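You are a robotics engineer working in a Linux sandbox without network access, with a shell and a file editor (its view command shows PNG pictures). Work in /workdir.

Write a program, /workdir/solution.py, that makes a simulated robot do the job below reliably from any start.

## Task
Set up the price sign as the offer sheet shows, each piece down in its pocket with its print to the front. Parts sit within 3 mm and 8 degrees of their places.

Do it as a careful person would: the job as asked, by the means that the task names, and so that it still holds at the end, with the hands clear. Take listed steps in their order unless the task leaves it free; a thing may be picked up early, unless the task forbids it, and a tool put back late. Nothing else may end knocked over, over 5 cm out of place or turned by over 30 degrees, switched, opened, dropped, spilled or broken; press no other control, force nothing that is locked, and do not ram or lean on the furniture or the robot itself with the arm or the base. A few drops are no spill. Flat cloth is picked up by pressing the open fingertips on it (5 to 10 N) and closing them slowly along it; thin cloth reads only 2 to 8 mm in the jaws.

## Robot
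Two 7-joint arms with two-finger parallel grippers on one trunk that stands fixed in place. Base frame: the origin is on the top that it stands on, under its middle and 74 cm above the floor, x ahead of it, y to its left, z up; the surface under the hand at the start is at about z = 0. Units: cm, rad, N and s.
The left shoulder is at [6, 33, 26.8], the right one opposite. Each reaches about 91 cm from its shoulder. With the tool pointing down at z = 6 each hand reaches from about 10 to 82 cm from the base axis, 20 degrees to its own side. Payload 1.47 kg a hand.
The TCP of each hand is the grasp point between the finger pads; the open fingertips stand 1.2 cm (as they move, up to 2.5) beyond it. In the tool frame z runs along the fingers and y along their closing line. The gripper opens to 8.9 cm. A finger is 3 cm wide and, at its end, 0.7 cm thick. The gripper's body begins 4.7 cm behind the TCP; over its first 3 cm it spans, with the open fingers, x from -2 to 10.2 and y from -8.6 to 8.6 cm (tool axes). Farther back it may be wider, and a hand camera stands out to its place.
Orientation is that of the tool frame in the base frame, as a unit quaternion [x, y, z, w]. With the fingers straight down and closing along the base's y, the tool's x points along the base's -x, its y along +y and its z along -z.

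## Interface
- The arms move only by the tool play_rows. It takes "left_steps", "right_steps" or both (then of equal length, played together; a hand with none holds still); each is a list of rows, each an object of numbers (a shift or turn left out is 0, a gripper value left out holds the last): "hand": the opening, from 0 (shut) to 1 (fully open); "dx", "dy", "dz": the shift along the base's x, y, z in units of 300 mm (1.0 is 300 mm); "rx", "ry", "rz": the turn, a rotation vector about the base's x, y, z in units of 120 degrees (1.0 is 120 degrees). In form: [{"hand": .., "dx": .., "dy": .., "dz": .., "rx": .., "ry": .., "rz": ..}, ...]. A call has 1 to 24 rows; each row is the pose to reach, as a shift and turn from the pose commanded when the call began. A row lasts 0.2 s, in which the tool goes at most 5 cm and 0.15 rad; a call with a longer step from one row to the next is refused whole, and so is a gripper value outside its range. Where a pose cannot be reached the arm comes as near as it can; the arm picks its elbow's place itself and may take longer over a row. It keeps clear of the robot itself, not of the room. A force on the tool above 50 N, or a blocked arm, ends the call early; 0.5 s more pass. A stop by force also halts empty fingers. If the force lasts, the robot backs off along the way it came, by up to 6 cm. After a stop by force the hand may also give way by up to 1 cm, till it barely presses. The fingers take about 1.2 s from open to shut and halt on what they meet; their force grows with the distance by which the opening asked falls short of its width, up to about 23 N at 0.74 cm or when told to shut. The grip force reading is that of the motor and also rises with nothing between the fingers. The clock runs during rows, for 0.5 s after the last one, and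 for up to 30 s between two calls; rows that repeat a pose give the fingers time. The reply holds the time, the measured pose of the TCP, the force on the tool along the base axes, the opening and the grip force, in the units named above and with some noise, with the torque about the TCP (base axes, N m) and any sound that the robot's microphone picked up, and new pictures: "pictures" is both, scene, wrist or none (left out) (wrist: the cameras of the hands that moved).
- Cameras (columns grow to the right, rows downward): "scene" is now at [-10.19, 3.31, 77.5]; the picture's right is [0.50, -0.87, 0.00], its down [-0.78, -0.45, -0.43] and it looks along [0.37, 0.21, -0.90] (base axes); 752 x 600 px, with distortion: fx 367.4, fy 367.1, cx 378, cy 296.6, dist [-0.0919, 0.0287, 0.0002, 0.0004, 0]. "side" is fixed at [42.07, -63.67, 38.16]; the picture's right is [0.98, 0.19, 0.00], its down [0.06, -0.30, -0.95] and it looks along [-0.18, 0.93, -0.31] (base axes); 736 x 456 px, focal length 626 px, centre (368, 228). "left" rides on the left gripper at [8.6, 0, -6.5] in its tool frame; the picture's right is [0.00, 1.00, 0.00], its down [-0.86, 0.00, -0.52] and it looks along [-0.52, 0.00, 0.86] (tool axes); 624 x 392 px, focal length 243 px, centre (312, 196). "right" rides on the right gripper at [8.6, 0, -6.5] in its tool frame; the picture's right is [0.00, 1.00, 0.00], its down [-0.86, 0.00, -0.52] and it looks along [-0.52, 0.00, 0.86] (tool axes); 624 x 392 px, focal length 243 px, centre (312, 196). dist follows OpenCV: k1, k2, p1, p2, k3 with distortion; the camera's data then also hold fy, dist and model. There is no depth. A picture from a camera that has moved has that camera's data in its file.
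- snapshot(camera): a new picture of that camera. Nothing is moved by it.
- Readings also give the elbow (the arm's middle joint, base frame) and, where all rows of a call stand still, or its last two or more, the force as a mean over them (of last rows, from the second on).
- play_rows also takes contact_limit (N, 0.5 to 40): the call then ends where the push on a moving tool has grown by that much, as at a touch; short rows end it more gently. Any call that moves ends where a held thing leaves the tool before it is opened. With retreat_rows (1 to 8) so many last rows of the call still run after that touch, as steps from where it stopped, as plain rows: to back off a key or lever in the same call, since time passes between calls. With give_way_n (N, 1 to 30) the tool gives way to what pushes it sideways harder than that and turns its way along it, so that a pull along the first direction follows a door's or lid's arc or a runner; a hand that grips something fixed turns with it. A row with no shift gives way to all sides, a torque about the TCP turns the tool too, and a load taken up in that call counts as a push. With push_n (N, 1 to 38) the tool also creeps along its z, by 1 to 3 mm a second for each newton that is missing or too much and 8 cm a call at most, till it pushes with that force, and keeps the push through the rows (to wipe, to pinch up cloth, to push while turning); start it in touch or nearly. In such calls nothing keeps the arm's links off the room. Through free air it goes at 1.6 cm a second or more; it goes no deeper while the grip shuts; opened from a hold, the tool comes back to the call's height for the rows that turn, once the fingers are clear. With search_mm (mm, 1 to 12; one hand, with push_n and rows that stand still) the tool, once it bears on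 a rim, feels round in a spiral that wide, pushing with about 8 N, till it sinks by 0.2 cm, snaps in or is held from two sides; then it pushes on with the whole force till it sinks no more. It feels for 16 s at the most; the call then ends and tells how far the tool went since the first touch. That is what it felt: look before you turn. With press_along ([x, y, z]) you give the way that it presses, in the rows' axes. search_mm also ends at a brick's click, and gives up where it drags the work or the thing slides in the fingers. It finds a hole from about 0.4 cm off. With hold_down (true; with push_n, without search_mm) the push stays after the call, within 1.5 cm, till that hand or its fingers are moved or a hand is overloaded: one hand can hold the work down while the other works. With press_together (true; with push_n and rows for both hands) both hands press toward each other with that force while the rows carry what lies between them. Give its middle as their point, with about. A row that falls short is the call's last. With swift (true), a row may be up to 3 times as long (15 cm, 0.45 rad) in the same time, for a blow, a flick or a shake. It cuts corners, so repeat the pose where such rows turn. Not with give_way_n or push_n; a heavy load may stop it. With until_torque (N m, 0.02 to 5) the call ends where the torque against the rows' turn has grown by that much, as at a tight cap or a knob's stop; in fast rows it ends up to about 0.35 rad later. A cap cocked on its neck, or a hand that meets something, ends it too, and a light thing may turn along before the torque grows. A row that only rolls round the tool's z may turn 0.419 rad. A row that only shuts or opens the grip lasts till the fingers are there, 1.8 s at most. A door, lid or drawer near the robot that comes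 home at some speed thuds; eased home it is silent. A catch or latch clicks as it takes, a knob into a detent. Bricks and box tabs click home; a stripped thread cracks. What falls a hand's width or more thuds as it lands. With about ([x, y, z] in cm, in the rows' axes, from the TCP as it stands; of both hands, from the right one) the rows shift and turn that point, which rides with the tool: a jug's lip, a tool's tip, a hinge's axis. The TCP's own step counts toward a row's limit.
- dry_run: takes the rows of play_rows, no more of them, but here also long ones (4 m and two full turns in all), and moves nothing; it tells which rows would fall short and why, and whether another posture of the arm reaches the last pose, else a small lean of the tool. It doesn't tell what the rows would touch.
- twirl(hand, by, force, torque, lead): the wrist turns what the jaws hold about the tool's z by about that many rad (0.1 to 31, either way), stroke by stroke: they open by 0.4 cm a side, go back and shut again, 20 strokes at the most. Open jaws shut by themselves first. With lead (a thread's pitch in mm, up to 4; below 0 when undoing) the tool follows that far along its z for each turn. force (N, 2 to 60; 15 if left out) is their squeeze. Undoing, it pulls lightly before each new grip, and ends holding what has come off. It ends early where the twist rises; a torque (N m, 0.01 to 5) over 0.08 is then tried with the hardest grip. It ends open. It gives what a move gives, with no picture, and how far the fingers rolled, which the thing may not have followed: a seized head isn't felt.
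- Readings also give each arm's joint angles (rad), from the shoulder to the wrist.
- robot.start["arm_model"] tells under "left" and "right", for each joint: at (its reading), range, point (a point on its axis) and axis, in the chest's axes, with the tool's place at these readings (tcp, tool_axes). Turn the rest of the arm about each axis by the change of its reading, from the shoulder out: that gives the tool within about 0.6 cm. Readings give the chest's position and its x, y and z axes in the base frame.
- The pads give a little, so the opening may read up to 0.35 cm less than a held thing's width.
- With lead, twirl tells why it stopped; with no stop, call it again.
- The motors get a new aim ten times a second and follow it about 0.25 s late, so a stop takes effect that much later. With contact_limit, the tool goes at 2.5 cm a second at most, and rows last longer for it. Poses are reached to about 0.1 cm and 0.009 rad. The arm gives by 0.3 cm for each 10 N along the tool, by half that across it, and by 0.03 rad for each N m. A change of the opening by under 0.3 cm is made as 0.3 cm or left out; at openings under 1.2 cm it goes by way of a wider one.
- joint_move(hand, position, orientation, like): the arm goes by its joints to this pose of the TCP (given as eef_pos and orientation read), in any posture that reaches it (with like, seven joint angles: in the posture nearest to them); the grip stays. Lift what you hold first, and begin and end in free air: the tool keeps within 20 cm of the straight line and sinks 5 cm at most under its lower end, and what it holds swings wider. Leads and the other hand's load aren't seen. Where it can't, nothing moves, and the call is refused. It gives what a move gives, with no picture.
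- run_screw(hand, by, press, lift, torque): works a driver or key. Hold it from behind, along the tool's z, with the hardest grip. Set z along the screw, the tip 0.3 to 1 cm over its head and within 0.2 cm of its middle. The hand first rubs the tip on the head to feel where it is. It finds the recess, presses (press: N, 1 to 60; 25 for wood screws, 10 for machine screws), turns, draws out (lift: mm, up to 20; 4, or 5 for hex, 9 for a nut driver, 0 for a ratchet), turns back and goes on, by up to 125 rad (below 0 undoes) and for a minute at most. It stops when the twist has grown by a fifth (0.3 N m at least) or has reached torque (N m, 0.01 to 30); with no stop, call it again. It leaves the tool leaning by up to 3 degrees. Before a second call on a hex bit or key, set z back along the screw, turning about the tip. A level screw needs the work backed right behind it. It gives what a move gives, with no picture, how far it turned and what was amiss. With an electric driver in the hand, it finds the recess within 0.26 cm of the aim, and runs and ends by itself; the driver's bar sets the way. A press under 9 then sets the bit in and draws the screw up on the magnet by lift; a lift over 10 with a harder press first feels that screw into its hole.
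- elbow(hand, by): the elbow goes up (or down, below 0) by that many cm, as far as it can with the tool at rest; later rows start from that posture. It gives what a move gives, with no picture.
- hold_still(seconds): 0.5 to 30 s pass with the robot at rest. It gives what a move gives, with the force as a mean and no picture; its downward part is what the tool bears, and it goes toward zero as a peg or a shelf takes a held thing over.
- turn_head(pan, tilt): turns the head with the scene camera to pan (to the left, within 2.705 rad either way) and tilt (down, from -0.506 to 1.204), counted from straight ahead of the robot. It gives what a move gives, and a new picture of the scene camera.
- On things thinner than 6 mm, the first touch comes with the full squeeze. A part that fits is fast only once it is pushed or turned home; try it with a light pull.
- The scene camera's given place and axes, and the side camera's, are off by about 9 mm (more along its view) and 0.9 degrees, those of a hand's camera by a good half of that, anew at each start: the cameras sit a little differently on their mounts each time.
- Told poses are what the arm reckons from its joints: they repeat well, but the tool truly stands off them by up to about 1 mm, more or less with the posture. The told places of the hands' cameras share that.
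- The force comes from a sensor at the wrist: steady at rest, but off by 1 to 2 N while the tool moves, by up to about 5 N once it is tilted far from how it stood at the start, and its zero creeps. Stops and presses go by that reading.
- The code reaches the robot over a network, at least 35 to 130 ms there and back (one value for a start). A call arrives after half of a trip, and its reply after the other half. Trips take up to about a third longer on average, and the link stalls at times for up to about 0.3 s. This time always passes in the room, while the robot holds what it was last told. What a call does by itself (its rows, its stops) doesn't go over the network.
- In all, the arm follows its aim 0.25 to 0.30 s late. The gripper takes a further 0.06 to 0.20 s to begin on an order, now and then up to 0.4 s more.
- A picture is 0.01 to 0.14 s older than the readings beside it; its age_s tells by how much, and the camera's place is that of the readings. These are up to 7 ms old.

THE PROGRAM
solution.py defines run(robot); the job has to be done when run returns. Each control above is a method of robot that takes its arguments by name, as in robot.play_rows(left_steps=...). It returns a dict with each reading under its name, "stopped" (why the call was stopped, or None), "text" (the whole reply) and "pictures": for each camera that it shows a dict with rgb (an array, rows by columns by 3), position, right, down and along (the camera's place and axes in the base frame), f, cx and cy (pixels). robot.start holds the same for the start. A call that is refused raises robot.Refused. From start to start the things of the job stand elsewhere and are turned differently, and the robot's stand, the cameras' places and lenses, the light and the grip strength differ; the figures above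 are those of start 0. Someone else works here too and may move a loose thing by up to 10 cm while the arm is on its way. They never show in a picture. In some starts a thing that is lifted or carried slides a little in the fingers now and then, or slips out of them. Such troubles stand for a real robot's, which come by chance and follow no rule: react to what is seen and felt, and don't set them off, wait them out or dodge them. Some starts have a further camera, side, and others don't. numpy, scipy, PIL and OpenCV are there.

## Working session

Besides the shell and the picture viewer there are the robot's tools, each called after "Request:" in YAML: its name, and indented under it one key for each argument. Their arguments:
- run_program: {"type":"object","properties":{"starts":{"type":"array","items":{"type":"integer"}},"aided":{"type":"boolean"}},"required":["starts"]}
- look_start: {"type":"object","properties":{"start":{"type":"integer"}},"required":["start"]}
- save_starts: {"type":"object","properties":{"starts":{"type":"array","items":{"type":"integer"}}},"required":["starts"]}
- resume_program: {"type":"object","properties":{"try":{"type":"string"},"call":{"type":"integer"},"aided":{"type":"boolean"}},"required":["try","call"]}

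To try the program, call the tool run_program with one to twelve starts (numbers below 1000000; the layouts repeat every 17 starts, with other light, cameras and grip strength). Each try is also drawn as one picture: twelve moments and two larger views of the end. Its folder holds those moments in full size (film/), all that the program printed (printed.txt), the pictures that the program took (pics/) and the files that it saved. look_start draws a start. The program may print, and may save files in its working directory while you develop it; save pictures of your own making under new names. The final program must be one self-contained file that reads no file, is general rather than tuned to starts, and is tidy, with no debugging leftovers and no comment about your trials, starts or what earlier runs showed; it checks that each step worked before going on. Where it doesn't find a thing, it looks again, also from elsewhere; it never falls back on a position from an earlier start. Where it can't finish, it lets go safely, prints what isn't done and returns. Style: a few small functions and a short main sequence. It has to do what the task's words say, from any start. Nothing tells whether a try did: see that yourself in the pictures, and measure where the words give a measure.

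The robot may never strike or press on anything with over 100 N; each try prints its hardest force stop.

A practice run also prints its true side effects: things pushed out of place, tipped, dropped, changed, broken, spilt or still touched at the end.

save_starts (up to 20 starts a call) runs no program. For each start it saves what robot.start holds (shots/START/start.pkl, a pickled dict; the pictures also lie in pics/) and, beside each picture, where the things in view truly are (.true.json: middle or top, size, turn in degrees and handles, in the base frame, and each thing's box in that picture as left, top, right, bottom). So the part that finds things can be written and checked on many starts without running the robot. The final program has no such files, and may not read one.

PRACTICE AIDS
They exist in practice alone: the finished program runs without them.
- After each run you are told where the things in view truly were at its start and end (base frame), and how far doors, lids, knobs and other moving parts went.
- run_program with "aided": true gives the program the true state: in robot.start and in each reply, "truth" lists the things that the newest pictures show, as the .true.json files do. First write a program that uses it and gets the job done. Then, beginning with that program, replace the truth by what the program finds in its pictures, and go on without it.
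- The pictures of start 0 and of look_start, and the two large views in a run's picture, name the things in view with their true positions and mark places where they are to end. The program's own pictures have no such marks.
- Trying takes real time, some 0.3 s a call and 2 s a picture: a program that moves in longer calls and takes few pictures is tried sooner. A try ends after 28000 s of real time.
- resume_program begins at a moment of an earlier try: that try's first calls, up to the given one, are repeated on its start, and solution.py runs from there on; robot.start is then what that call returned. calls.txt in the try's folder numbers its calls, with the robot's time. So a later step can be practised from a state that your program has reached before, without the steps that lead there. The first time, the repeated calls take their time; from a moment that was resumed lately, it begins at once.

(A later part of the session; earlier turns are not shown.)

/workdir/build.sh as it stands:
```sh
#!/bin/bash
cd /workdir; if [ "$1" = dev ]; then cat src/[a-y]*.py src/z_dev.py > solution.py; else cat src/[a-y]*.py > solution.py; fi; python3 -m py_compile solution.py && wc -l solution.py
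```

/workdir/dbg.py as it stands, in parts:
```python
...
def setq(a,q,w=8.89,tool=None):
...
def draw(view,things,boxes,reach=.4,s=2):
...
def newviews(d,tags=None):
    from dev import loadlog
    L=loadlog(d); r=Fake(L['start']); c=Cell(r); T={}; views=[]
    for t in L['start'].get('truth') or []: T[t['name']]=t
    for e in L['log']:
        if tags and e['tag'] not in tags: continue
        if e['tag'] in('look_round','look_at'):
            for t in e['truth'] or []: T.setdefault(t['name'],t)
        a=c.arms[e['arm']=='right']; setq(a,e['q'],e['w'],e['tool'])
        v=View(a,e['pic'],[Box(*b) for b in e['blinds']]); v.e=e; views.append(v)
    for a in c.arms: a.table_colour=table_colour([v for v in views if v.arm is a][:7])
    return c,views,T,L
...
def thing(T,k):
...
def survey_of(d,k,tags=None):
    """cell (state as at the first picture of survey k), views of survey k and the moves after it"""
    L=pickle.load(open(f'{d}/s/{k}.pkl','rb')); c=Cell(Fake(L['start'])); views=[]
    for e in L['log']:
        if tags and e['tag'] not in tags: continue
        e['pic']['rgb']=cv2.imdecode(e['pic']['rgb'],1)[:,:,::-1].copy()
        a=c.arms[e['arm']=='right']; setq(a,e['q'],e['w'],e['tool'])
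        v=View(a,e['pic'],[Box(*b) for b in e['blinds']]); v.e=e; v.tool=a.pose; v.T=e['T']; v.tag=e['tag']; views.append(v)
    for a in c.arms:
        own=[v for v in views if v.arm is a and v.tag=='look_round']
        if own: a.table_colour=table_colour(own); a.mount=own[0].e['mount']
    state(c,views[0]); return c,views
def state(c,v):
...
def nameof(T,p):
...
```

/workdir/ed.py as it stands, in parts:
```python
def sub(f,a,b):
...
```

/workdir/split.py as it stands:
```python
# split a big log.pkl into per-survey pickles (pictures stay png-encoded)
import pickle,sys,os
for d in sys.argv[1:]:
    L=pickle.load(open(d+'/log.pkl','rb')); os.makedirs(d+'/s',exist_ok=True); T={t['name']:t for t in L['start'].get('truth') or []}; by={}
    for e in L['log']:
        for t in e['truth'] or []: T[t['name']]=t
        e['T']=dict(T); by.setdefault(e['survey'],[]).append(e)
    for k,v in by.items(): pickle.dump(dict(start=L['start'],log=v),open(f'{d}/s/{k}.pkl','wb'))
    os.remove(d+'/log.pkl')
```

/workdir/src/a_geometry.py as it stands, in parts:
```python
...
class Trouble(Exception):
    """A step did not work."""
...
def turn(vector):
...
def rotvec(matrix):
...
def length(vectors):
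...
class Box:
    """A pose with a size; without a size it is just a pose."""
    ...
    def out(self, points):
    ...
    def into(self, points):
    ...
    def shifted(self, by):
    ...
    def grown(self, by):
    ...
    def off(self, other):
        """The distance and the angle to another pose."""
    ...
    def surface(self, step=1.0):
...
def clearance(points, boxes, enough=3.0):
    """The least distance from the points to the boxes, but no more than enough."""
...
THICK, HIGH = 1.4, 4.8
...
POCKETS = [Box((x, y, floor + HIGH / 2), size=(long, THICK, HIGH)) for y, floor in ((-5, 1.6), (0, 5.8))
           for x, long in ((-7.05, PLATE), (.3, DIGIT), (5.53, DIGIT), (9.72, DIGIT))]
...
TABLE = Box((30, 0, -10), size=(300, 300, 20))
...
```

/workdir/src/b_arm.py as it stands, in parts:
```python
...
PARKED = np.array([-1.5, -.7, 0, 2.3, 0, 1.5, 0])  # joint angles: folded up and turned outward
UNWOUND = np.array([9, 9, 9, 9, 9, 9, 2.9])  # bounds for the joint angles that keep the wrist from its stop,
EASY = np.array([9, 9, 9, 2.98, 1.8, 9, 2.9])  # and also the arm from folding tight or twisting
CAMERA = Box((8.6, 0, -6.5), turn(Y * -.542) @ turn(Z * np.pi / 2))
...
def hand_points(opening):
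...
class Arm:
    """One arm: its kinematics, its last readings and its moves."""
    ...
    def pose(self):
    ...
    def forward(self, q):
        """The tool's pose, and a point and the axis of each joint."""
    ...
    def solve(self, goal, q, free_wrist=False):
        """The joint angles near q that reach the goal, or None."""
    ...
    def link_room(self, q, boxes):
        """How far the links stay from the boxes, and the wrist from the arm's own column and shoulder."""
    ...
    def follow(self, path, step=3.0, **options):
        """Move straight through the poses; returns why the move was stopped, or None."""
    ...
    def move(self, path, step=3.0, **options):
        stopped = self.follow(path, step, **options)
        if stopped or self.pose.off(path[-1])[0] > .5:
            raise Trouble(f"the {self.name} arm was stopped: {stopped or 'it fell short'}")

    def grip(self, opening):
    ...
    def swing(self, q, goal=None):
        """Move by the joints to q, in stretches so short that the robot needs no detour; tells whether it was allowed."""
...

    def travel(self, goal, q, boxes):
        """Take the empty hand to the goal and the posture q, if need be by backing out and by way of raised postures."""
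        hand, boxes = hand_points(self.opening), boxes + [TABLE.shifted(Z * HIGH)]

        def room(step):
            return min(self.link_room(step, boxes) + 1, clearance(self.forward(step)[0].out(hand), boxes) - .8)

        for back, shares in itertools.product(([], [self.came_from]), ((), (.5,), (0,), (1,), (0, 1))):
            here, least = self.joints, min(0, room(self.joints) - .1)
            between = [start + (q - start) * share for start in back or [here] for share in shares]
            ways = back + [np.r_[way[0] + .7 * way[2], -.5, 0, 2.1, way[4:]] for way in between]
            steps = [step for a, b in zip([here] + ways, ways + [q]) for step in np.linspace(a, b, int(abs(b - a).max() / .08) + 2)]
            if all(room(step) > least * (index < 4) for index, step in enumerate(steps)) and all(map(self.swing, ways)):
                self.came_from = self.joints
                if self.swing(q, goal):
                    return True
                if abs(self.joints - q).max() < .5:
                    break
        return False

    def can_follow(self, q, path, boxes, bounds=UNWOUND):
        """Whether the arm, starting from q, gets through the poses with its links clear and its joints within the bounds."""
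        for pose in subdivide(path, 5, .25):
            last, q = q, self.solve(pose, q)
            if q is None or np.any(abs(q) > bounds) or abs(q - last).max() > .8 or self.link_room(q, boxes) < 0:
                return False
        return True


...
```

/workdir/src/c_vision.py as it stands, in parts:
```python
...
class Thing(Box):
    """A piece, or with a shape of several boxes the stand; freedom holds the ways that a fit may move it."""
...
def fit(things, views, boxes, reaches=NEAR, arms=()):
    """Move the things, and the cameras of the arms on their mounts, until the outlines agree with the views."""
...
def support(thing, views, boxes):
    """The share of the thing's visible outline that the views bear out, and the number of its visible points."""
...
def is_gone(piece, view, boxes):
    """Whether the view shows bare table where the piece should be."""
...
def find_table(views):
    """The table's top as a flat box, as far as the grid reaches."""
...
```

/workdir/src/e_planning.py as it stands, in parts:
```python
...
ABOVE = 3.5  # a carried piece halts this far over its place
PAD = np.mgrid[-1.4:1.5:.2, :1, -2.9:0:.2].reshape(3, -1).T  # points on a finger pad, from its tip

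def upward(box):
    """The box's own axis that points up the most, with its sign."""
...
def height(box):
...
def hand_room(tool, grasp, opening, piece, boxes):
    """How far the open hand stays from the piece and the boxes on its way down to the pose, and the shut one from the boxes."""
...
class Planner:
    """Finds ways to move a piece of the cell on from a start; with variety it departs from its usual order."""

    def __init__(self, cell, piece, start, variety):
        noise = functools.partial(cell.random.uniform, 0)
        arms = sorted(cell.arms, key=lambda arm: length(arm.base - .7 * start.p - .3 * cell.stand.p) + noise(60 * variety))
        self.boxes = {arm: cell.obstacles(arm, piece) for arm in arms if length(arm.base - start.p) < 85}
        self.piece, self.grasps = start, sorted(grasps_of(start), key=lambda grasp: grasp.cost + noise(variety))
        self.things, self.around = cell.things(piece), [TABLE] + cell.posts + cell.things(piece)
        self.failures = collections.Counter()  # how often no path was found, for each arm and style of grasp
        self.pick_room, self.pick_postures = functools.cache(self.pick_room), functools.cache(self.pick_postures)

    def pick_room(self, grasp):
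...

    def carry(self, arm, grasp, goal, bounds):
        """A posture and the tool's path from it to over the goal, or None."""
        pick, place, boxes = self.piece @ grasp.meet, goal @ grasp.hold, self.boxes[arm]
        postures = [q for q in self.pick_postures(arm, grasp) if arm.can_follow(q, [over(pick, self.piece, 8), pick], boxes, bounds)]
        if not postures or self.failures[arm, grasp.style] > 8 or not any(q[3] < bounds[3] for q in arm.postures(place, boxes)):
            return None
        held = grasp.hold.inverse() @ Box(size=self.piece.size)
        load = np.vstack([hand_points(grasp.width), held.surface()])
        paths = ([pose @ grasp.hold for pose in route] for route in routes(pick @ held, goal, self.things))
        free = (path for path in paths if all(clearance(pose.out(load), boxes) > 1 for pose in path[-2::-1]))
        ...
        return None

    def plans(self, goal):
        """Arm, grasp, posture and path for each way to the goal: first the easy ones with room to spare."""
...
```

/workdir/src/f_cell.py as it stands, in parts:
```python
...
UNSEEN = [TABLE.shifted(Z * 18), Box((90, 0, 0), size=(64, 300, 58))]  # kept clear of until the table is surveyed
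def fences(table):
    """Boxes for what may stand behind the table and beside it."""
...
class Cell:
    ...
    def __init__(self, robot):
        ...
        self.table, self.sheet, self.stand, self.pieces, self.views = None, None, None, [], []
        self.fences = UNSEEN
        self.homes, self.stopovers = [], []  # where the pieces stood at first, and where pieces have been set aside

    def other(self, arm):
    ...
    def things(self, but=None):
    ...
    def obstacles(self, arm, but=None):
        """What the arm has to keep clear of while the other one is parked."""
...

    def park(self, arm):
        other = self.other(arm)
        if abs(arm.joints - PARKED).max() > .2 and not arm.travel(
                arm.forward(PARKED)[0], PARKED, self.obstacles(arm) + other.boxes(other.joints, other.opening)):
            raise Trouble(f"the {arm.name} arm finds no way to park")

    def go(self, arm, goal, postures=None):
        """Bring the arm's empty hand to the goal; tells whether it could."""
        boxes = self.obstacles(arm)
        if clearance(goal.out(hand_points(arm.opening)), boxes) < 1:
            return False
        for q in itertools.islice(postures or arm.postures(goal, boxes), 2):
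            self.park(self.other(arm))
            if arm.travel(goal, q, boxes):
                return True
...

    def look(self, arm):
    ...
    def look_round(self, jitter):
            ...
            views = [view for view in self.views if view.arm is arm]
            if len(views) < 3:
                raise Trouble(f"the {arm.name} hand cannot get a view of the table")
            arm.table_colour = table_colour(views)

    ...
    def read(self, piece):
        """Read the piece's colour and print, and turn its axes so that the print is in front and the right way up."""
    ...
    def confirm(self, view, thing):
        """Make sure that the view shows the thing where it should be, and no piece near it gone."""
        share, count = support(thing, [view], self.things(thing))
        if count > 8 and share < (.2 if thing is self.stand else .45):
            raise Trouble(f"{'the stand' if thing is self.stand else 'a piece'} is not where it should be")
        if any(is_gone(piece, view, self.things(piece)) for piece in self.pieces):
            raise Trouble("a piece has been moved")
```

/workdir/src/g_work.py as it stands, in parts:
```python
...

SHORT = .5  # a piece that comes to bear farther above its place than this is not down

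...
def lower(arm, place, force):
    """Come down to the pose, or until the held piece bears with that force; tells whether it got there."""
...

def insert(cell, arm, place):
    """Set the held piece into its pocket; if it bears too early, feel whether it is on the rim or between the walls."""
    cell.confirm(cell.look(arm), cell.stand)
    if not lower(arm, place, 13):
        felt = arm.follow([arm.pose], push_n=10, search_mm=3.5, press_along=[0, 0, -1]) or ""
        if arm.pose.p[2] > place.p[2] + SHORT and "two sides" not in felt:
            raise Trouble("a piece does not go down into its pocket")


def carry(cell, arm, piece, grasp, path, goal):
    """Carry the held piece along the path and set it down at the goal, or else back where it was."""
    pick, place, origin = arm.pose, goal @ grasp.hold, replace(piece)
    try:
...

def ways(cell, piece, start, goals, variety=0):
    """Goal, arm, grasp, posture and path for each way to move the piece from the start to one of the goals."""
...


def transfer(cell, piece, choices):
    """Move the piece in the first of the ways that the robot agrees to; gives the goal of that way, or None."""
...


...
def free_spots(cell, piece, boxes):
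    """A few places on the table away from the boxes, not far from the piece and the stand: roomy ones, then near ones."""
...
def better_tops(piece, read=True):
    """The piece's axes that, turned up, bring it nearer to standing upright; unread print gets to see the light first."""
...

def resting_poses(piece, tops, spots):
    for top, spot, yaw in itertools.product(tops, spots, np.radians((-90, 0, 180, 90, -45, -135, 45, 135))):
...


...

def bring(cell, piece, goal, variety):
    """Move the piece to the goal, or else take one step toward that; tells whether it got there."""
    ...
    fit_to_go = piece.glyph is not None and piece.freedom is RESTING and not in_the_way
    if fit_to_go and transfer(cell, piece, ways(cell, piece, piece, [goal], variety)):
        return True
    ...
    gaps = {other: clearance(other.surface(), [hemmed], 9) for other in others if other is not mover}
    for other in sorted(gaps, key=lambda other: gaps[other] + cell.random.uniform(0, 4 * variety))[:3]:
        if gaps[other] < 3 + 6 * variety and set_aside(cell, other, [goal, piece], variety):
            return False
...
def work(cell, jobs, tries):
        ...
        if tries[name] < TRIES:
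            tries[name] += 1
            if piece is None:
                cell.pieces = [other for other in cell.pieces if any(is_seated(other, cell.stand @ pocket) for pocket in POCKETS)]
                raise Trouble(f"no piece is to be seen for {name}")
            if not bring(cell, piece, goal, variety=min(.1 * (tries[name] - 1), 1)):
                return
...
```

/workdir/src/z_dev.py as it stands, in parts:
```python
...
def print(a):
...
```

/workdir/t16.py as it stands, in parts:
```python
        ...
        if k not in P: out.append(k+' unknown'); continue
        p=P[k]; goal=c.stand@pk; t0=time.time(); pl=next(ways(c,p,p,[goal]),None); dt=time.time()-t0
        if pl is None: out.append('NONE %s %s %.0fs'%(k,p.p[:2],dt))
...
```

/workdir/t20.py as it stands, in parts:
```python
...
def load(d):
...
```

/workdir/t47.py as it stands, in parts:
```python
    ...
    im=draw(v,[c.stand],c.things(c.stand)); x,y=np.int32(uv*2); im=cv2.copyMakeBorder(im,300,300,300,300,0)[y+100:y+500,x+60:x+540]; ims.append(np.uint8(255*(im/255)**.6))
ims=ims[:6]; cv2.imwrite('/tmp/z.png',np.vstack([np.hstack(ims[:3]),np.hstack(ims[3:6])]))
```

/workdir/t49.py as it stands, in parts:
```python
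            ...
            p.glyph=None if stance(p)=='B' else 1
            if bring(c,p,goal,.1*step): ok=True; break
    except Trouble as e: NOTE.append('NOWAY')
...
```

Request:
run_program:
  starts: [22,13,18,16]
  aided: true

```text
start 22: the program ran to its end; ended at 847 s after 422 calls; force stops 0; side effects: none; picture: runs/015_start22/film.png
truly, at the start (base frame, cm): offer header middle [43.8, 32.5, 2.4], turned -178.0 degrees; cola plate middle [49.1, 23.8, 2.4], turned -60.0 degrees; number two block middle [20.2, -7.6, 2.4], turned -122.0 degrees; number eight block middle [14.3, -11.4, 2.4], turned 9.0 degrees; number zero block middle [40.4, -32.1, 2.4], turned -107.0 degrees; juice plate middle [37.9, 37.1, 2.4], turned 17.0 degrees; number four block middle [43.3, -5.5, 2.4], turned 81.0 degrees; number seven block middle [45.1, 2.4, 2.4], turned 106.0 degrees; number five block middle [15.4, -17.9, 2.4], turned 117.0 degrees; price sign stand middle [32.0, 5.3, 5.5], turned -90.0 degrees; number one block middle [31.2, -29.5, 2.4], turned -93.0 degrees; number three block middle [23.0, -22.0, 2.4], turned -90.0 degrees; water plate middle [32.5, 26.5, 2.4], turned -85.0 degrees; offer sheet middle [65.6, 0.6, 13.3], turned -88.0 degrees; tea plate middle [23.2, 40.5, 2.4], turned -83.0 degrees
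truly, at the end (base frame, cm): offer header middle [43.8, 32.5, 2.4], turned -178.0 degrees; cola plate middle [31.7, 12.2, 8.2], turned -89.0 degrees; number two block middle [38.0, -17.9, 1.6], turned -84.0 degrees; number eight block middle [14.3, -11.4, 2.4], turned 9.0 degrees; number zero block middle [40.5, -32.2, 2.4], turned -105.0 degrees; juice plate middle [26.7, 12.1, 4.0], turned -88.0 degrees; number four block middle [26.9, 4.8, 4.0], turned -89.0 degrees; number seven block middle [27.0, -0.4, 4.0], turned -89.0 degrees; number five block middle [27.0, -4.6, 4.0], turned -89.0 degrees; number one block middle [31.2, -29.5, 2.4], turned -93.0 degrees; number three block middle [23.0, -22.0, 2.4], turned -90.0 degrees; price sign stand middle [31.8, 5.2, 5.5], turned -89.0 degrees; offer sheet middle [65.6, 0.6, 13.3], turned -88.0 degrees; tea plate middle [23.2, 40.5, 2.4], turned -83.0 degrees
Not done: filling pocket 6 from the lower left; filling pocket 7 from the lower left; filling pocket 8 from the lower left; filling pocket 9 from the lower left.

start 13: the program ran to its end; ended at 675 s after 398 calls; force stops 0; side effects: none; picture: runs/015_start13/film.png
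truly, at the start (base frame, cm): offer header middle [46.7, 37.2, 2.4], turned -110.0 degrees; cola plate middle [15.2, 15.7, 2.4], turned -108.0 degrees; number two block middle [8.1, -18.4, 2.4], turned 173.0 degrees; number eight block middle [5.4, -6.9, 2.4], turned -51.0 degrees; number zero block middle [18.0, -11.6, 2.4], turned -170.0 degrees; juice plate middle [44.9, 3.1, 2.4], turned 1.0 degrees; number four block middle [18.8, 4.4, 2.4], turned -137.0 degrees; number seven block middle [50.0, -21.5, 2.4], turned 100.0 degrees; number five block middle [41.9, -4.2, 2.4], turned 88.0 degrees; price sign stand middle [32.0, 10.3, 5.5], turned -90.0 degrees; water plate middle [32.5, 31.5, 2.4], turned -85.0 degrees; number one block middle [31.2, -24.5, 2.4], turned -93.0 degrees; number three block middle [23.0, -17.0, 2.4], turned -90.0 degrees; offer sheet middle [65.4, 8.3, 13.3], turned -87.0 degrees; tea plate middle [23.2, 45.5, 2.4], turned -83.0 degrees
truly, at the end (base frame, cm): offer header middle [46.7, 37.2, 2.4], turned -110.0 degrees; cola plate middle [15.2, 15.7, 2.4], turned -108.0 degrees; number two block middle [8.1, -18.4, 2.4], turned 173.0 degrees; number eight block middle [5.4, -6.9, 2.4], turned -51.0 degrees; number zero block middle [17.8, -11.5, 2.4], turned -170.0 degrees; juice plate middle [27.0, 17.4, 4.0], turned -90.0 degrees; number four block middle [26.9, 10.1, 4.0], turned -90.0 degrees; number seven block middle [27.0, 4.8, 4.0], turned -90.0 degrees; number five block middle [44.0, -17.9, 1.6], turned 98.0 degrees; number one block middle [31.2, -24.5, 2.4], turned -93.0 degrees; number three block middle [23.0, -17.0, 2.4], turned -90.0 degrees; price sign stand middle [32.0, 10.3, 5.5], turned -90.0 degrees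; offer sheet middle [65.4, 8.3, 13.3], turned -87.0 degrees; tea plate middle [23.2, 45.5, 2.4], turned -83.0 degrees
Not done: filling pocket 4 from the lower left; filling pocket 5 from the lower left; filling pocket 6 from the lower left; filling pocket 7 from the lower left; filling pocket 8 from the lower left; filling pocket 9 from the lower left.

start 18: the program ran to its end; ended at 2077 s after 1156 calls; force stops 0; side effects: none; picture: runs/015_start18/film.png
truly, at the start (base frame, cm): offer header middle [46.6, 34.9, 2.4], turned 97.0 degrees; cola plate middle [29.7, 37.2, 2.4], turned -125.0 degrees; number two block middle [46.8, 12.5, 2.4], turned 73.0 degrees; number eight block middle [1.9, -17.3, 2.4], turned -165.0 degrees; number zero block middle [21.1, 3.8, 2.4], turned -28.0 degrees; juice plate middle [11.3, 21.2, 2.4], turned -31.0 degrees; number four block middle [21.5, -3.6, 2.4], turned 19.0 degrees; number seven block middle [7.5, -18.2, 2.4], turned -83.0 degrees; number five block middle [35.6, -13.3, 2.4], turned 60.0 degrees; price sign stand middle [32.0, 5.3, 5.5], turned -90.0 degrees; water plate middle [32.5, 26.5, 2.4], turned -85.0 degrees; tea plate middle [23.2, 40.5, 2.4], turned -83.0 degrees; number three block middle [23.0, -22.0, 2.4], turned -90.0 degrees; number one block middle [31.2, -29.5, 2.4], turned -93.0 degrees; offer sheet middle [67.4, 7.2, 13.3], turned -97.0 degrees
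truly, at the end (base frame, cm): offer header middle [42.4, 7.2, 0.7], turned -89.0 degrees; cola plate middle [31.8, 12.2, 8.2], turned -89.0 degrees; number two block middle [31.9, 4.9, 8.2], turned -89.0 degrees; number eight block middle [31.9, -0.3, 8.2], turned -90.0 degrees; number zero block middle [32.0, -4.5, 8.2], turned -90.0 degrees; juice plate middle [26.9, 12.1, 4.0], turned -90.0 degrees; number four block middle [26.9, 4.9, 4.0], turned -90.0 degrees; number seven block middle [26.9, -0.3, 4.0], turned -90.0 degrees; number five block middle [27.0, -4.6, 4.0], turned -90.0 degrees; tea plate middle [23.2, 40.5, 2.4], turned -83.0 degrees
Not done: filling pocket 9 from the lower left.

start 16: the program ran to its end; ended at 603 s after 328 calls; force stops 0; side effects: none; picture: runs/015_start16/film.png
truly, at the start (base frame, cm): offer header middle [45.5, 16.5, 2.4], turned 68.0 degrees; cola plate middle [28.0, 51.2, 2.4], turned -101.0 degrees; number two block middle [48.9, -9.9, 2.4], turned -159.0 degrees; number eight block middle [49.7, -15.1, 2.4], turned 152.0 degrees; number zero block middle [12.5, -16.1, 2.4], turned -134.0 degrees; juice plate middle [36.4, 43.0, 2.4], turned 26.0 degrees; number four block middle [17.1, -22.4, 2.4], turned 176.0 degrees; number seven block middle [31.3, -7.7, 2.4], turned -134.0 degrees; number five block middle [31.9, -16.6, 2.4], turned 47.0 degrees; price sign stand middle [32.0, 10.3, 5.5], turned -90.0 degrees; number one block middle [31.2, -24.5, 2.4], turned -93.0 degrees; number three block middle [23.0, -17.0, 2.4], turned -90.0 degrees; offer sheet middle [61.4, 17.8, 13.3], turned -92.0 degrees; water plate middle [32.5, 31.5, 2.4], turned -85.0 degrees
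truly, at the end (base frame, cm): offer header middle [37.0, 10.3, 12.4], turned -90.0 degrees; cola plate middle [32.0, 17.3, 8.2], turned -90.0 degrees; number two block middle [32.0, 10.0, 8.2], turned -90.0 degrees; number eight block middle [32.1, 4.7, 8.2], turned -90.0 degrees; number zero block middle [32.1, 0.6, 8.2], turned -90.0 degrees; juice plate middle [27.0, 17.2, 4.0], turned -90.0 degrees; number four block middle [27.0, 10.0, 4.0], turned -90.0 degrees; number seven block middle [27.1, 4.8, 4.0], turned -90.0 degrees; number five block middle [27.0, 0.6, 4.0], turned -90.0 degrees; tea plate middle [23.2, 45.5, 2.4], turned -83.0 degrees
The sign is set up.
```

```bash
cd /workdir; for s in 22 13 18 16; do echo == $s; cut -c1-230 runs/015_start$s/out.txt | sed 's/\(REF \)\+/REF /g; s/\(short \)\+/short /g' | awk 'NR<=11 || NR>=24' ; done
```

```text
== 22

S1 c0 [] jui search res [-0.4 -0.2  0.5] <a piece is not where it should be.> 
S2 c74 [] fou(r0,10) sev <DROP[ 9. -3.2 14.4].> 
S3 c142 [sev U~46 e0.1 at[ 9.7 -3.8  4.3]] sev:U~46>U(l-45,0) <the left arm was stopped: it fell short.> 
S4 c200 [] sev fiv(l-30,0) <DROP[12. -5. 9.1].> 
S5 c269 [fiv U e0.0 at[15.  -7.3  2.4]] fiv col search res [-0.1 -0.1  0.6] two <DROP[-2.3 -9.1 9.6].> 
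S6 c345 [two B? e0.1] two:B>E(r30,0) 
S7 c394 <the right arm finds no way to park.> 
S8 c395 <the right arm finds no way to park.> 
S9 c396 <the right arm finds no way to park.> 
S10 c397 <the right arm finds no way to park.> 
S23 c410 <the right arm finds no way to park.> 
S24 c411 <the right arm finds no way to park.> <Not done: filling pocket 6; filling pocket 7; filling pocket 8; filling pocket 9.> END t 847.0 cpu 209 
 
== 13

S1 c0 REF [] jui <DROP[-7.1 -5. 18.4].> 
S2 c139 [] fou <DROP[ 0.3 -5. 8.3].> 
S3 c186 [] sev <the right in row 6 : SLIP.> 
S4 c235 [] sev fiv <DROP[12.2 -4.7 9.3].> 
S5 c300 [fiv B? e0.1] fiv:B>E(r30,0) 
S6 c347 <the right arm finds no way to park.> 
S7 c348 <the right arm finds no way to park.> 
S8 c349 <the right arm finds no way to park.> 
S9 c350 <the right arm finds no way to park.> 
S10 c351 <the right arm finds no way to park.> 
S23 c364 <the right arm finds no way to park.> 
S24 c365 <the right arm finds no way to park.> <Not done: filling pocket 4; filling pocket 5; filling pocket 6; filling pocket 7; filling > END t 675.0 cpu 113 
 
== 18

S1 c0 [] jui(l30,0) fou sev(r-30,0) fiv col search <the right arm was stopped: it fell short.> 
S2 c134 [] two <the left in row 16 : SLIP.> 
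S3 c182 [two E e0.1] two:E>P(l-45,0) eig(l-30,0) <DROP[ 5.9 -0.7 13.8].> 
S4 c242 [eig F~44 e0.1 at[5.6 1.2 8.1]] short eig:F~44>U(r45,0) 
S5 c305 [] eig zer <the right in row 9 : SLIP.> 
S6 c362 [zer F e0.1] REF zer:F>E(r-60,0) 
S7 c415 [zer E e0.1] zer:E>U(l30,-10) 
S8 c464 [] zer off <DROP[-1.8 6.8 16.5].> 
S9 c524 [off F e0.2] <a piece is not where it should be.> 
S10 c561 [off F e0.1] <a piece is not where it should be.> 
S23 c1042 [off F e0.1] <a piece is not where it should be.> 
S24 c1079 [off F e0.1] <a piece is not where it should be.> <Not done: filling pocket 9.> END t 2077.0 cpu 474 
 
== 16

S1 c0 REF [] jui <DROP[-7.1 -5. 11.4].> 
S2 c81 [] fou(r30,0) search res [-0.  -0.5  0.1] sev <DROP[ 8.2 -8.1 8.9].> 
S3 c144 [sev U e0.1 at[ 8.2 -8.   2.4]] sev fiv col two eig search zer off 
S4 c283 [] <The sign is set up.> END t 602.7 cpu 95 
 
```

```bash
cd /workdir && export OMP_NUM_THREADS=1; python3 split.py runs/015_start{22,13,18,16} >/dev/null; tail -22 runs/015_start13/calls.txt | head -8 | cut -c1-200; cat > t52.py <<'E'
from dbg import *
for a in sys.argv[1:]:
    r,k=a.split(':'); d=glob.glob('runs/'+r.replace('_','_start'))[0]; c,V=survey_of(d,k); v=V[-1]; state(c,v); arm=v.arm; setq(arm,v.e['q'],v.e['w'],v.e['tool']); o=c.other(arm); setq(o,v.e['oq'])
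    c.table=find_table([x for x in V if x.tag=='look_round']); c.fences=fences(c.table); B=c.obstacles(arm)+[TABLE.shifted(Z*HIGH)]
    print(a,v.tag,arm.name,arm.joints,arm.pose.p,arm.pose.R[:,2])
    print(np.array([(arm.link_room(q,B)+1,clearance(arm.forward(q)[0].out(hand_points(arm.opening)),B)-.8) for q in np.linspace(arm.joints,PARKED,30)[:10]]).T)
E
python3 t52.py 015_13:5 015_22:6
```

```text
351 656.7 s play_rows
352 657.9 s play_rows
353 658.0 s snapshot
354 659.7 s play_rows
355 660.5 s play_rows
356 661.4 s play_rows
357 662.2 s play_rows
358 663.1 s play_rows
015_13:5 transfer right [-1.19  1.38  1.4   1.97  2.74 -0.81  1.76] [ 43.93 -20.27  10.84] [ 0.    0.86 -0.5 ]
[[ 3.4   3.4   3.4   3.4   3.4   3.4   3.4   3.4   3.4   3.4 ]
 [ 2.2  -1.05 -4.32 -6.81 -8.45 -9.22 -9.15 -8.78 -7.77 -6.16]]
015_22:6 transfer right [-1.36  1.35  1.42  2.21  2.72 -0.73  1.79] [ 37.98 -20.24  10.88] [ 0.    0.86 -0.5 ]
[[  3.4    3.4    3.4    3.4    3.4    3.4    3.4    3.4    3.4    3.4 ]
 [  2.2   -1.15  -4.64  -7.42  -9.44 -10.66 -10.79 -10.78 -10.5   -9.39]]
```

```bash
cd /workdir && export OMP_NUM_THREADS=1; cat > t53.py <<'E'
# the close views (take/insert/transfer) of a survey with the outline of the thing checked
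from dbg import *
ims=[]
for a in sys.argv[1:]:
    r,k,tag,i=a.split(':'); d=glob.glob('runs/'+r.replace('_','_start'))[0]; c,V=survey_of(d,k); v=[x for x in V if x.tag==tag][int(i)]; state(c,v); T=v.T
    p=c.stand if tag=='insert' else min(c.pieces,key=lambda p:length(p.p-v.tool.out(Z*4)))
    if tag=='take': fit([p],[x for x in V if x.tag in('look_round','look_at')]+[v],c.things(p))
    n='price sign stand' if tag=='insert' else nameof(T,p)
    print(a,n,'support %.2f n%d'%support(p,[v],c.things(p)),'err',(p.p-T[n]['centre'])[:2],v.arm.name,v.tool.p,v.tool.R[:,2])
    ims.append(np.uint8(255*(draw(v,[p],c.things(p),.3,s=1)/255)**.8))
ims+=[ims[0]*0]*(len(ims)%2); cv2.imwrite('/tmp/z.png',np.vstack([np.hstack(ims[i:i+2]) for i in range(0,len(ims),2)]))
E
python3 t53.py 015_18:9:take:0 015_18:12:take:0 015_18:20:take:0 015_22:1:transfer:0
```

```text
Traceback (most recent call last):
  File "/workdir/t53.py", line 5, in <module>
    r,k,tag,i=a.split(':'); d=glob.glob('runs/'+r.replace('_','_start'))[0]; c,V=survey_of(d,k); v=[x for x in V if x.tag==tag][int(i)]; state(c,v); T=v.T
                                                                                                   ~~~~~~~~~~~~~~~~~~~~~~~~~~~~^^^^^^^^
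IndexError: list index out of range
```

View /tmp/z.png

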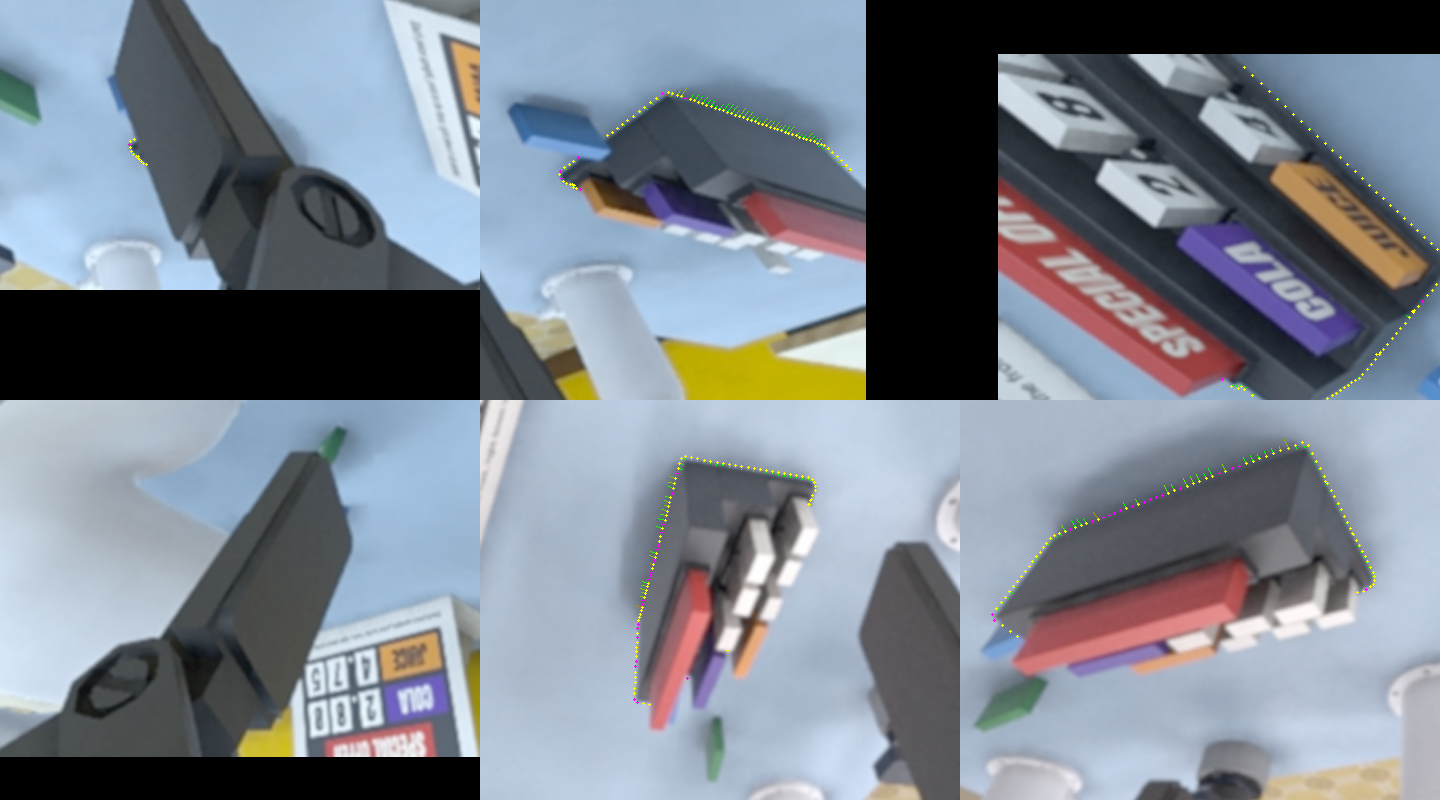

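```bash
cd /workdir && export OMP_NUM_THREADS=1; python3 t53.py 015_18:9:drag:0 015_18:12:drag:0 015_22:1:insert:0 015_22:1:transfer:0
```

```text
015_18:9:drag:0 offer header support 0.28 n78 err [-0.06 -0.15] left [42.31  7.02 13.85] [-0. -0. -1.]
015_18:12:drag:0 offer header support 0.34 n78 err [ 0.01 -0.1 ] left [42.41  7.13 13.83] [-0. -0. -1.]
015_22:1:insert:0 price sign stand support 0.41 n99 err [0.06 0.02] left [27.07 12.35 10.2 ] [ 0.  0. -1.]
015_22:1:transfer:0 juice plate support 0.02 n24 err [0.36 0.27] left [26.61 12.44 16.6 ] [ 0. -0. -1.]
```

View /tmp/z.png

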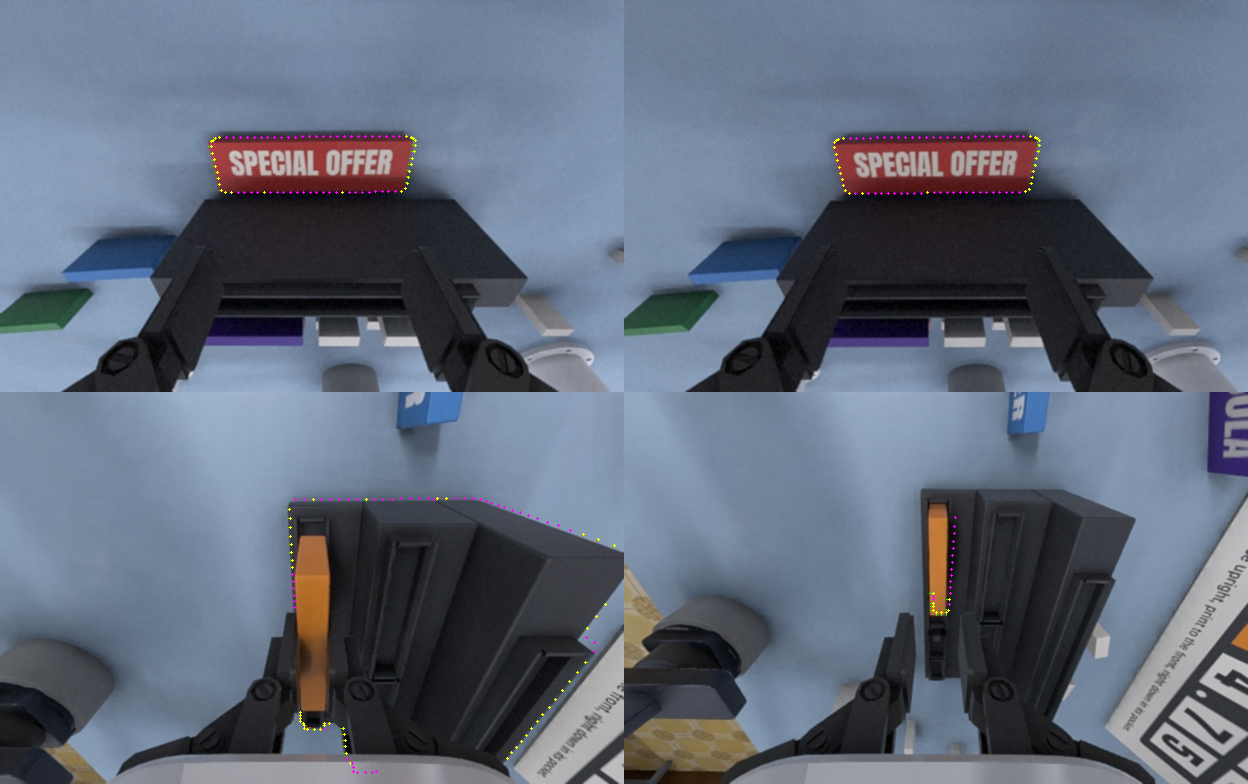

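```bash
cd /workdir && export OMP_NUM_THREADS=1; cat > t54.py <<'E'
# error of the held piece over its pocket, by the truth
from dbg import *
for d in sys.argv[1:]:
    o=[]
    for k in range(1,30):
        try: L=pickle.load(open(f'{d}/s/{k}.pkl','rb'))
        except FileNotFoundError: break
        for e in L['log']:
            if e['tag']!='insert': continue
            T=e['T']; st=thing(T,'price sign stand'); tool=Box(*e['tool']); n=min((n for n in T if 'stand' not in n and 'sheet' not in n),key=lambda n:length(T[n]['centre']-tool.p)); p=thing(T,n)
            pk=min(POCKETS,key=lambda q:length(st.out(q.p)+Z*3.5-p.p)); r=st.into(p.p)-pk.p-Z*3.5; se=st.into(e['stand']['p'])
            o.append('%s %.1f,%.1f,%.1f/%.0f s%.1f,%.1f'%(n.replace('number ','')[:3],*r,np.degrees(rotvec(p.R@st.R.T)[2]),*se[:2]))
    print(d[-10:],' | '.join(o).replace('0.','.').replace('-.0','.0'))
E
python3 t54.py runs/015_start{22,13,18,16}; grep -n "search" -B3 -A3 runs/015_start22/calls.txt | head -5
```

```text
15_start22 jui .0,.1,-.5/0 s.0,.1 | fou .2,.1,.1/0 s.0,.1 | sev .0,.1,-.1/0 s-.1,.1 | fiv .0,.2,-.3/0 s-.1,.1 | col -.1,.0,-.6/1 s-.1,.1
15_start13 sev .0,.1,-.3/0 s.0,.1
15_start18 jui .0,.1,.0/0 s.0,.0 | fou .1,.0,.0/0 s.0,.0 | sev .1,.1,.0/0 s.0,.0 | fiv .0,.0,-.1/0 s.0,.0 | col .0,.0,-.1/0 s.0,.0 | two .0,.0,.0/0 s.0,.0 | eig -.1,.0,.2/0 s.0,.0 | zer .0,.1,.0/0 s.0,.1
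15_start16 fou -.2,.0,.0/1 s.0,.1 | sev .2,.0,.1/0 s-.1,.1 | fiv -.1,.0,.0/0 s-.1,.1 | col .0,.1,.1/0 s-.1,.1 | two .0,.0,.0/0 s-.1,.1 | eig -.1,.0,.0/0 s-.1,.1 | zer -.3,.1,.0/0 s-.1,.1 | off -.1,.2,-.1/0 s-.1,.1
```

```bash
cd /workdir && export OMP_NUM_THREADS=1; python3 - <<'E'
from ed import *
# arm
sub('b_arm.py','EASY = np.array([9, 9, 9, 2.98, 1.8, 9, 2.9])  # and also the arm from folding tight or twisting','EASY = np.array([9, 1.1, 9, 2.98, 1.8, 9, 2.9])  # and also the arm from lying low, folding tight or twisting')
sub('b_arm.py','''        stopped = self.follow(path, step, **options)
        if stopped or self''','''        stopped = self.follow(path, step, **options)
        if not stopped and .3 < self.pose.off(path[-1])[0] < 2:
            stopped = self.follow(path[-1:], step, **options)
        if stopped or self''')
between('b_arm.py','    def travel(','    def can_follow(','''    def detours(self, q):
        """Lists of postures that may lead to q: none at first, then raised ones, also after rising or backing out."""
        here = self.joints
        for first in [here, *(self.solve(self.pose.shifted(Z * by), here) for by in (8, 18)), self.came_from]:
            for shares in ((), (.5,), (0,), (1,), (0, 1)) if first is not None else ():
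                between = [first + (q - first) * share for share in shares]
                yield [first] * (first is not here) + [np.r_[way[0] + .7 * way[2], -.5, 0, 2.1, way[4:]] for way in between]

    def travel(self, q, boxes, goal=None):
        """Take the empty hand to the posture q, clear of the boxes; tells whether it could."""
        hand, boxes = hand_points(self.opening), boxes + [TABLE.shifted(Z * HIGH)]

        def room(step):
            return min(self.link_room(step, boxes) + 1, clearance(self.forward(step)[0].out(hand), boxes) - .8)

        for ways in self.detours(q):
            here, least = self.joints, min(0, room(self.joints) - .1)
            steps = [step for a, b in zip([here] + ways, ways + [q]) for step in np.linspace(a, b, int(abs(b - a).max() / .08) + 2)]
            if all(room(step) > least * (index < 4) for index, step in enumerate(steps)) and all(map(self.swing, ways)):
                self.came_from = self.joints
                if self.swing(q, goal):
                    return True
                if abs(self.joints - q).max() < .5:
                    break
        return False

''')
between('f_cell.py','    def park(','    def go(','''    def park(self, arm):
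        """Fold the arm away; out of an awkward posture, by way of higher ones picked at random."""
        other = self.other(arm)
        boxes = self.obstacles(arm) + other.boxes(other.joints, other.opening)
        for _ in range(40):
            if abs(arm.joints - PARKED).max() < .2 or arm.travel(PARKED, boxes):
                return
            stray = self.random.normal(arm.joints, .4).clip(arm.low, arm.high)
            if arm.forward(stray)[0].p[2] > min(arm.pose.p[2], 35):
                arm.travel(stray, boxes)
        raise Trouble(f"the {arm.name} arm finds no way to park")

''')
sub('f_cell.py','arm.travel(goal, q, boxes)','arm.travel(q, boxes, goal)')
sub('f_cell.py','''            if len(views) < 3:
''','''            if len(views) < 3:
                self.park(arm)
''')
sub('f_cell.py','''        self.fences = UNSEEN
''','''        self.fences = UNSEEN
        self.variety = 0  # from 0 to 1: how far to depart from the usual ways, as a job fails again and again
''')
sub('f_cell.py','if count > 8 and share < (.2 if thing is self.stand else .45):','if count > 8 and share < (.2 if thing is self.stand else .45) * (1 - 2 * self.variety):')
sub('f_cell.py','if any(is_gone(piece, view, self.things(piece)) for piece in self.pieces):','if self.variety < .7 and any(is_gone(piece, view, self.things(piece)) for piece in self.pieces):')
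# planner
sub('e_planning.py','from a start; with variety it departs from its usual order."""','from a start."""')
sub('e_planning.py','def __init__(self, cell, piece, start, variety):','def __init__(self, cell, piece, start):')
sub('e_planning.py','noise = functools.partial(cell.random.uniform, 0)','noise = functools.partial(cell.random.uniform, 0, cell.variety)')
sub('e_planning.py','noise(60 * variety)','60 * noise()'); sub('e_planning.py','noise(variety)','noise()')
between('e_planning.py','    def plans(',None,'''    def grasps_for(self, goal, margin, dearest):
        """The cheapest grasp of each style that leaves the hand that much room at the start and at the goal."""
        styles = set()
        for grasp in self.grasps:
            _, tilt, down = goal.R[2] @ grasp.hold.R
            if (grasp.cost < dearest and down < -.48 and abs(tilt) < .1 and grasp.style not in styles and self.pick_room(grasp) > margin
                    and hand_room(goal @ grasp.hold, grasp, round(grasp.width + 1, 1), goal, self.around) > margin):
                styles.add(grasp.style)
                yield grasp

    def ways(self, goals):
        """Goal, arm, grasp, posture and path for each way to one of the goals: first the easy ones with room to spare."""
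        for (margin, dearest, bounds), goal in itertools.product(STANDARDS, goals):
            plans = ((arm, grasp, self.carry(arm, grasp, goal, bounds)) for grasp in self.grasps_for(goal, margin, dearest) for arm in self.boxes)
            yield from itertools.islice(((goal, arm, grasp, *way) for arm, grasp, way in plans if way), 3)
''')
sub('e_planning.py','PAD = np','STANDARDS = (.45, 1.3, EASY), (.3, 9, EASY), (.3, 9, UNWOUND), (.1, 9, UNWOUND)  # room, dearest grasp, joint bounds\nPAD = np')
# work
sub('g_work.py','SHORT = .5 ','SHORT = .75 ')
between('g_work.py','def insert(','def carry(','''def insert(cell, arm, place):
    """Set the held piece into its pocket; if it bears too early, feel whether it is on the rim or between the walls."""
    cell.confirm(cell.look(arm), cell.stand)
    if not lower(arm, place, 13):
        felt = arm.follow([arm.pose], push_n=10, search_mm=3.5, press_along=[0, 0, -1]) or ""
        if arm.pose.p[2] > place.p[2] + SHORT and "two sides" not in felt:
            raise Trouble("a piece does not go down into its pocket")
        arm.grip(arm.opening + 1)
        raise Trouble("feeling for a pocket may have shifted the stand")


''')
between('g_work.py','def ways(','def transfer(','')
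between('g_work.py','def resting_poses(','def bring(','''def resting_poses(piece, top, spots):
    for spot, yaw in itertools.product(spots, np.radians((-90, 0, 180, 90, -45, -135, 45, 135))):
        pose = Thing(spot, turn(Z * yaw) @ turn(np.cross(top, Z) * np.pi / 2 + Y * np.pi * (top[2] < 0)), piece.size)
        yield pose.shifted(Z * (height(pose) / 2 - spot[2]))


def set_aside(cell, piece, keep_clear):
    """Put the piece on a free spot, nearer to upright if it can be, and so that it can be turned on from there."""
    @functools.cache
    def leads_on(stopover):
        tops, planner = better_tops(stopover), Planner(cell, piece, stopover)
        return not tops or any(any(planner.ways(resting_poses(piece, top, [stopover.p]))) for top in tops)

    boxes = cell.things(piece) + cell.posts + [box.grown(3) for box in keep_clear]
    spots, planner = free_spots(cell, piece, boxes), Planner(cell, piece, piece)
    stopovers = ([pose for pose in resting_poses(piece, top, spots) if clearance(pose.surface(), boxes) > 2.5]
                 for top in better_tops(piece, piece.glyph is not None) + [upward(piece)])
    stopover = transfer(cell, piece, (way for goals in stopovers for way in planner.ways(goals) if leads_on(way[0])))
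    cell.stopovers += [stopover] * bool(stopover)
    return bool(stopover)


''')
s=open('src/g_work.py').read()
s=s.replace('def bring(cell, piece, goal, variety):','def bring(cell, piece, goal):').replace('ways(cell, piece, piece, [goal], variety)','Planner(cell, piece, piece).ways([goal])').replace('[goal], variety)','[goal])').replace('[goal, piece], variety)','[goal, piece])').replace('4 * variety','4 * cell.variety').replace('6 * variety','6 * cell.variety')
s=s.replace('''            tries[name] += 1
''','''            cell.variety = min(tries[name] / 10, 1)
            tries[name] += 1
''').replace('bring(cell, piece, goal, variety=min(.1 * (tries[name] - 1), 1))','bring(cell, piece, goal)')
open('src/g_work.py','w').write(s)
for f in('t36.py','t49.py'):
    s=open(f).read().replace('if bring(c,p,goal,.1*step)','c.variety=.1*step\n            if bring(c,p,goal)'); open(f,'w').write(s)
s=open('t16.py').read().replace('ways(c,p,p,[goal])','Planner(c,p,p).ways([goal])'); open('t16.py','w').write(s)
E
cat > t52.py <<'E'
from dbg import *
def sw(s,q,goal=None): setq(s,q); print(q.round(1),s.pose.p.round()); return True
Arm.swing=sw
for a in sys.argv[1:]:
    r,k=a.split(':'); d=glob.glob('runs/'+r.replace('_','_start'))[0]; c,V=survey_of(d,k); v=V[-1]; state(c,v); arm=v.arm; setq(arm,v.e['q'],v.e['w'],v.e['tool']); o=c.other(arm); setq(o,v.e['oq']); arm.came_from=arm.joints
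    c.table=find_table([x for x in V if x.tag=='look_round']); c.fences=fences(c.table); t0=time.time(); c.park(arm); print(time.time()-t0)
E
grep -n variety src/g_work.py; python3 t52.py 015_13:5 015_22:6; (timeout 500 python3 t36.py 'range(0,60)' 3 > /tmp/d.txt 2>&1 &); timeout 500 python3 t16.py $(seq 0 16) | grep '[a-z]'; while pgrep -f "python3 t36.py" | grep -qv $$; do sleep 3; done; cat /tmp/d.txt
```

```text
167:    for other in sorted(gaps, key=lambda other: gaps[other] + cell.random.uniform(0, 4 * cell.variety))[:3]:
168:        if gaps[other] < 3 + 6 * cell.variety and set_aside(cell, other, [goal, piece]):
209:            cell.variety = min(tries[name] / 10, 1)
[-1.2  1.1  1.7  1.9  3.  -1.   1.9] [ 44. -20.  29.]
[-0.8 -0.5  0.   2.1  1.5  0.2  1. ] [ 42. -69.  61.]
[-1.5 -0.7  0.   2.3  0.   1.5  0. ] [  8. -61.  35.]
0.1382458209991455
[-1.4  1.1  1.8  2.1  3.  -0.9  2. ] [ 38. -20.  29.]
[-0.8 -0.5  0.   2.1  1.5  0.3  1. ] [ 40. -71.  61.]
[-1.5 -0.7  0.   2.3  0.   1.5  0. ] [  8. -61.  35.]
0.15104246139526367
2 four  [ 20. -38.] r lean 0 roll 0 cost -0.2 q5 -3.0 z 12 36s
5 four  [43. -6.] r lean 0 roll 9 cost 1.5 q5 0.1 z 18 2s
6 offer [42. 12.] l lean 0 roll -9 cost 2.1 q5 0.1 z 9 1s
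7 four  [  5. -18.] l lean -14 roll 9 cost 1.3 q5 -0.4 z 8 3s
11 five  [  9. -51.] r lean 0 roll 0 cost -0.2 q5 2.9 z 12 31s | two b [  0. -23.] l lean 0 roll 20 cost 2.6 q5 -0.4 z 8 6s
14 juice [20. 25.] r lean -14 roll 9 cost 1.3 q5 -0.2 z 8 16s
15 juice [-2. 13.] r lean 0 roll -20 cost 2.6 q5 0.5 z 12 4s
28 eight D [ 45. -38.] gap 1.7: D>E(r l29 r20) E>U(r l-45 r0) U>P(r l0 r0) 47s
{'ok': 60, 'moves': 122}
```

```bash
cd /workdir && ./build.sh dev && cp -r src src_bak1
```

```text
1414 solution.py
```

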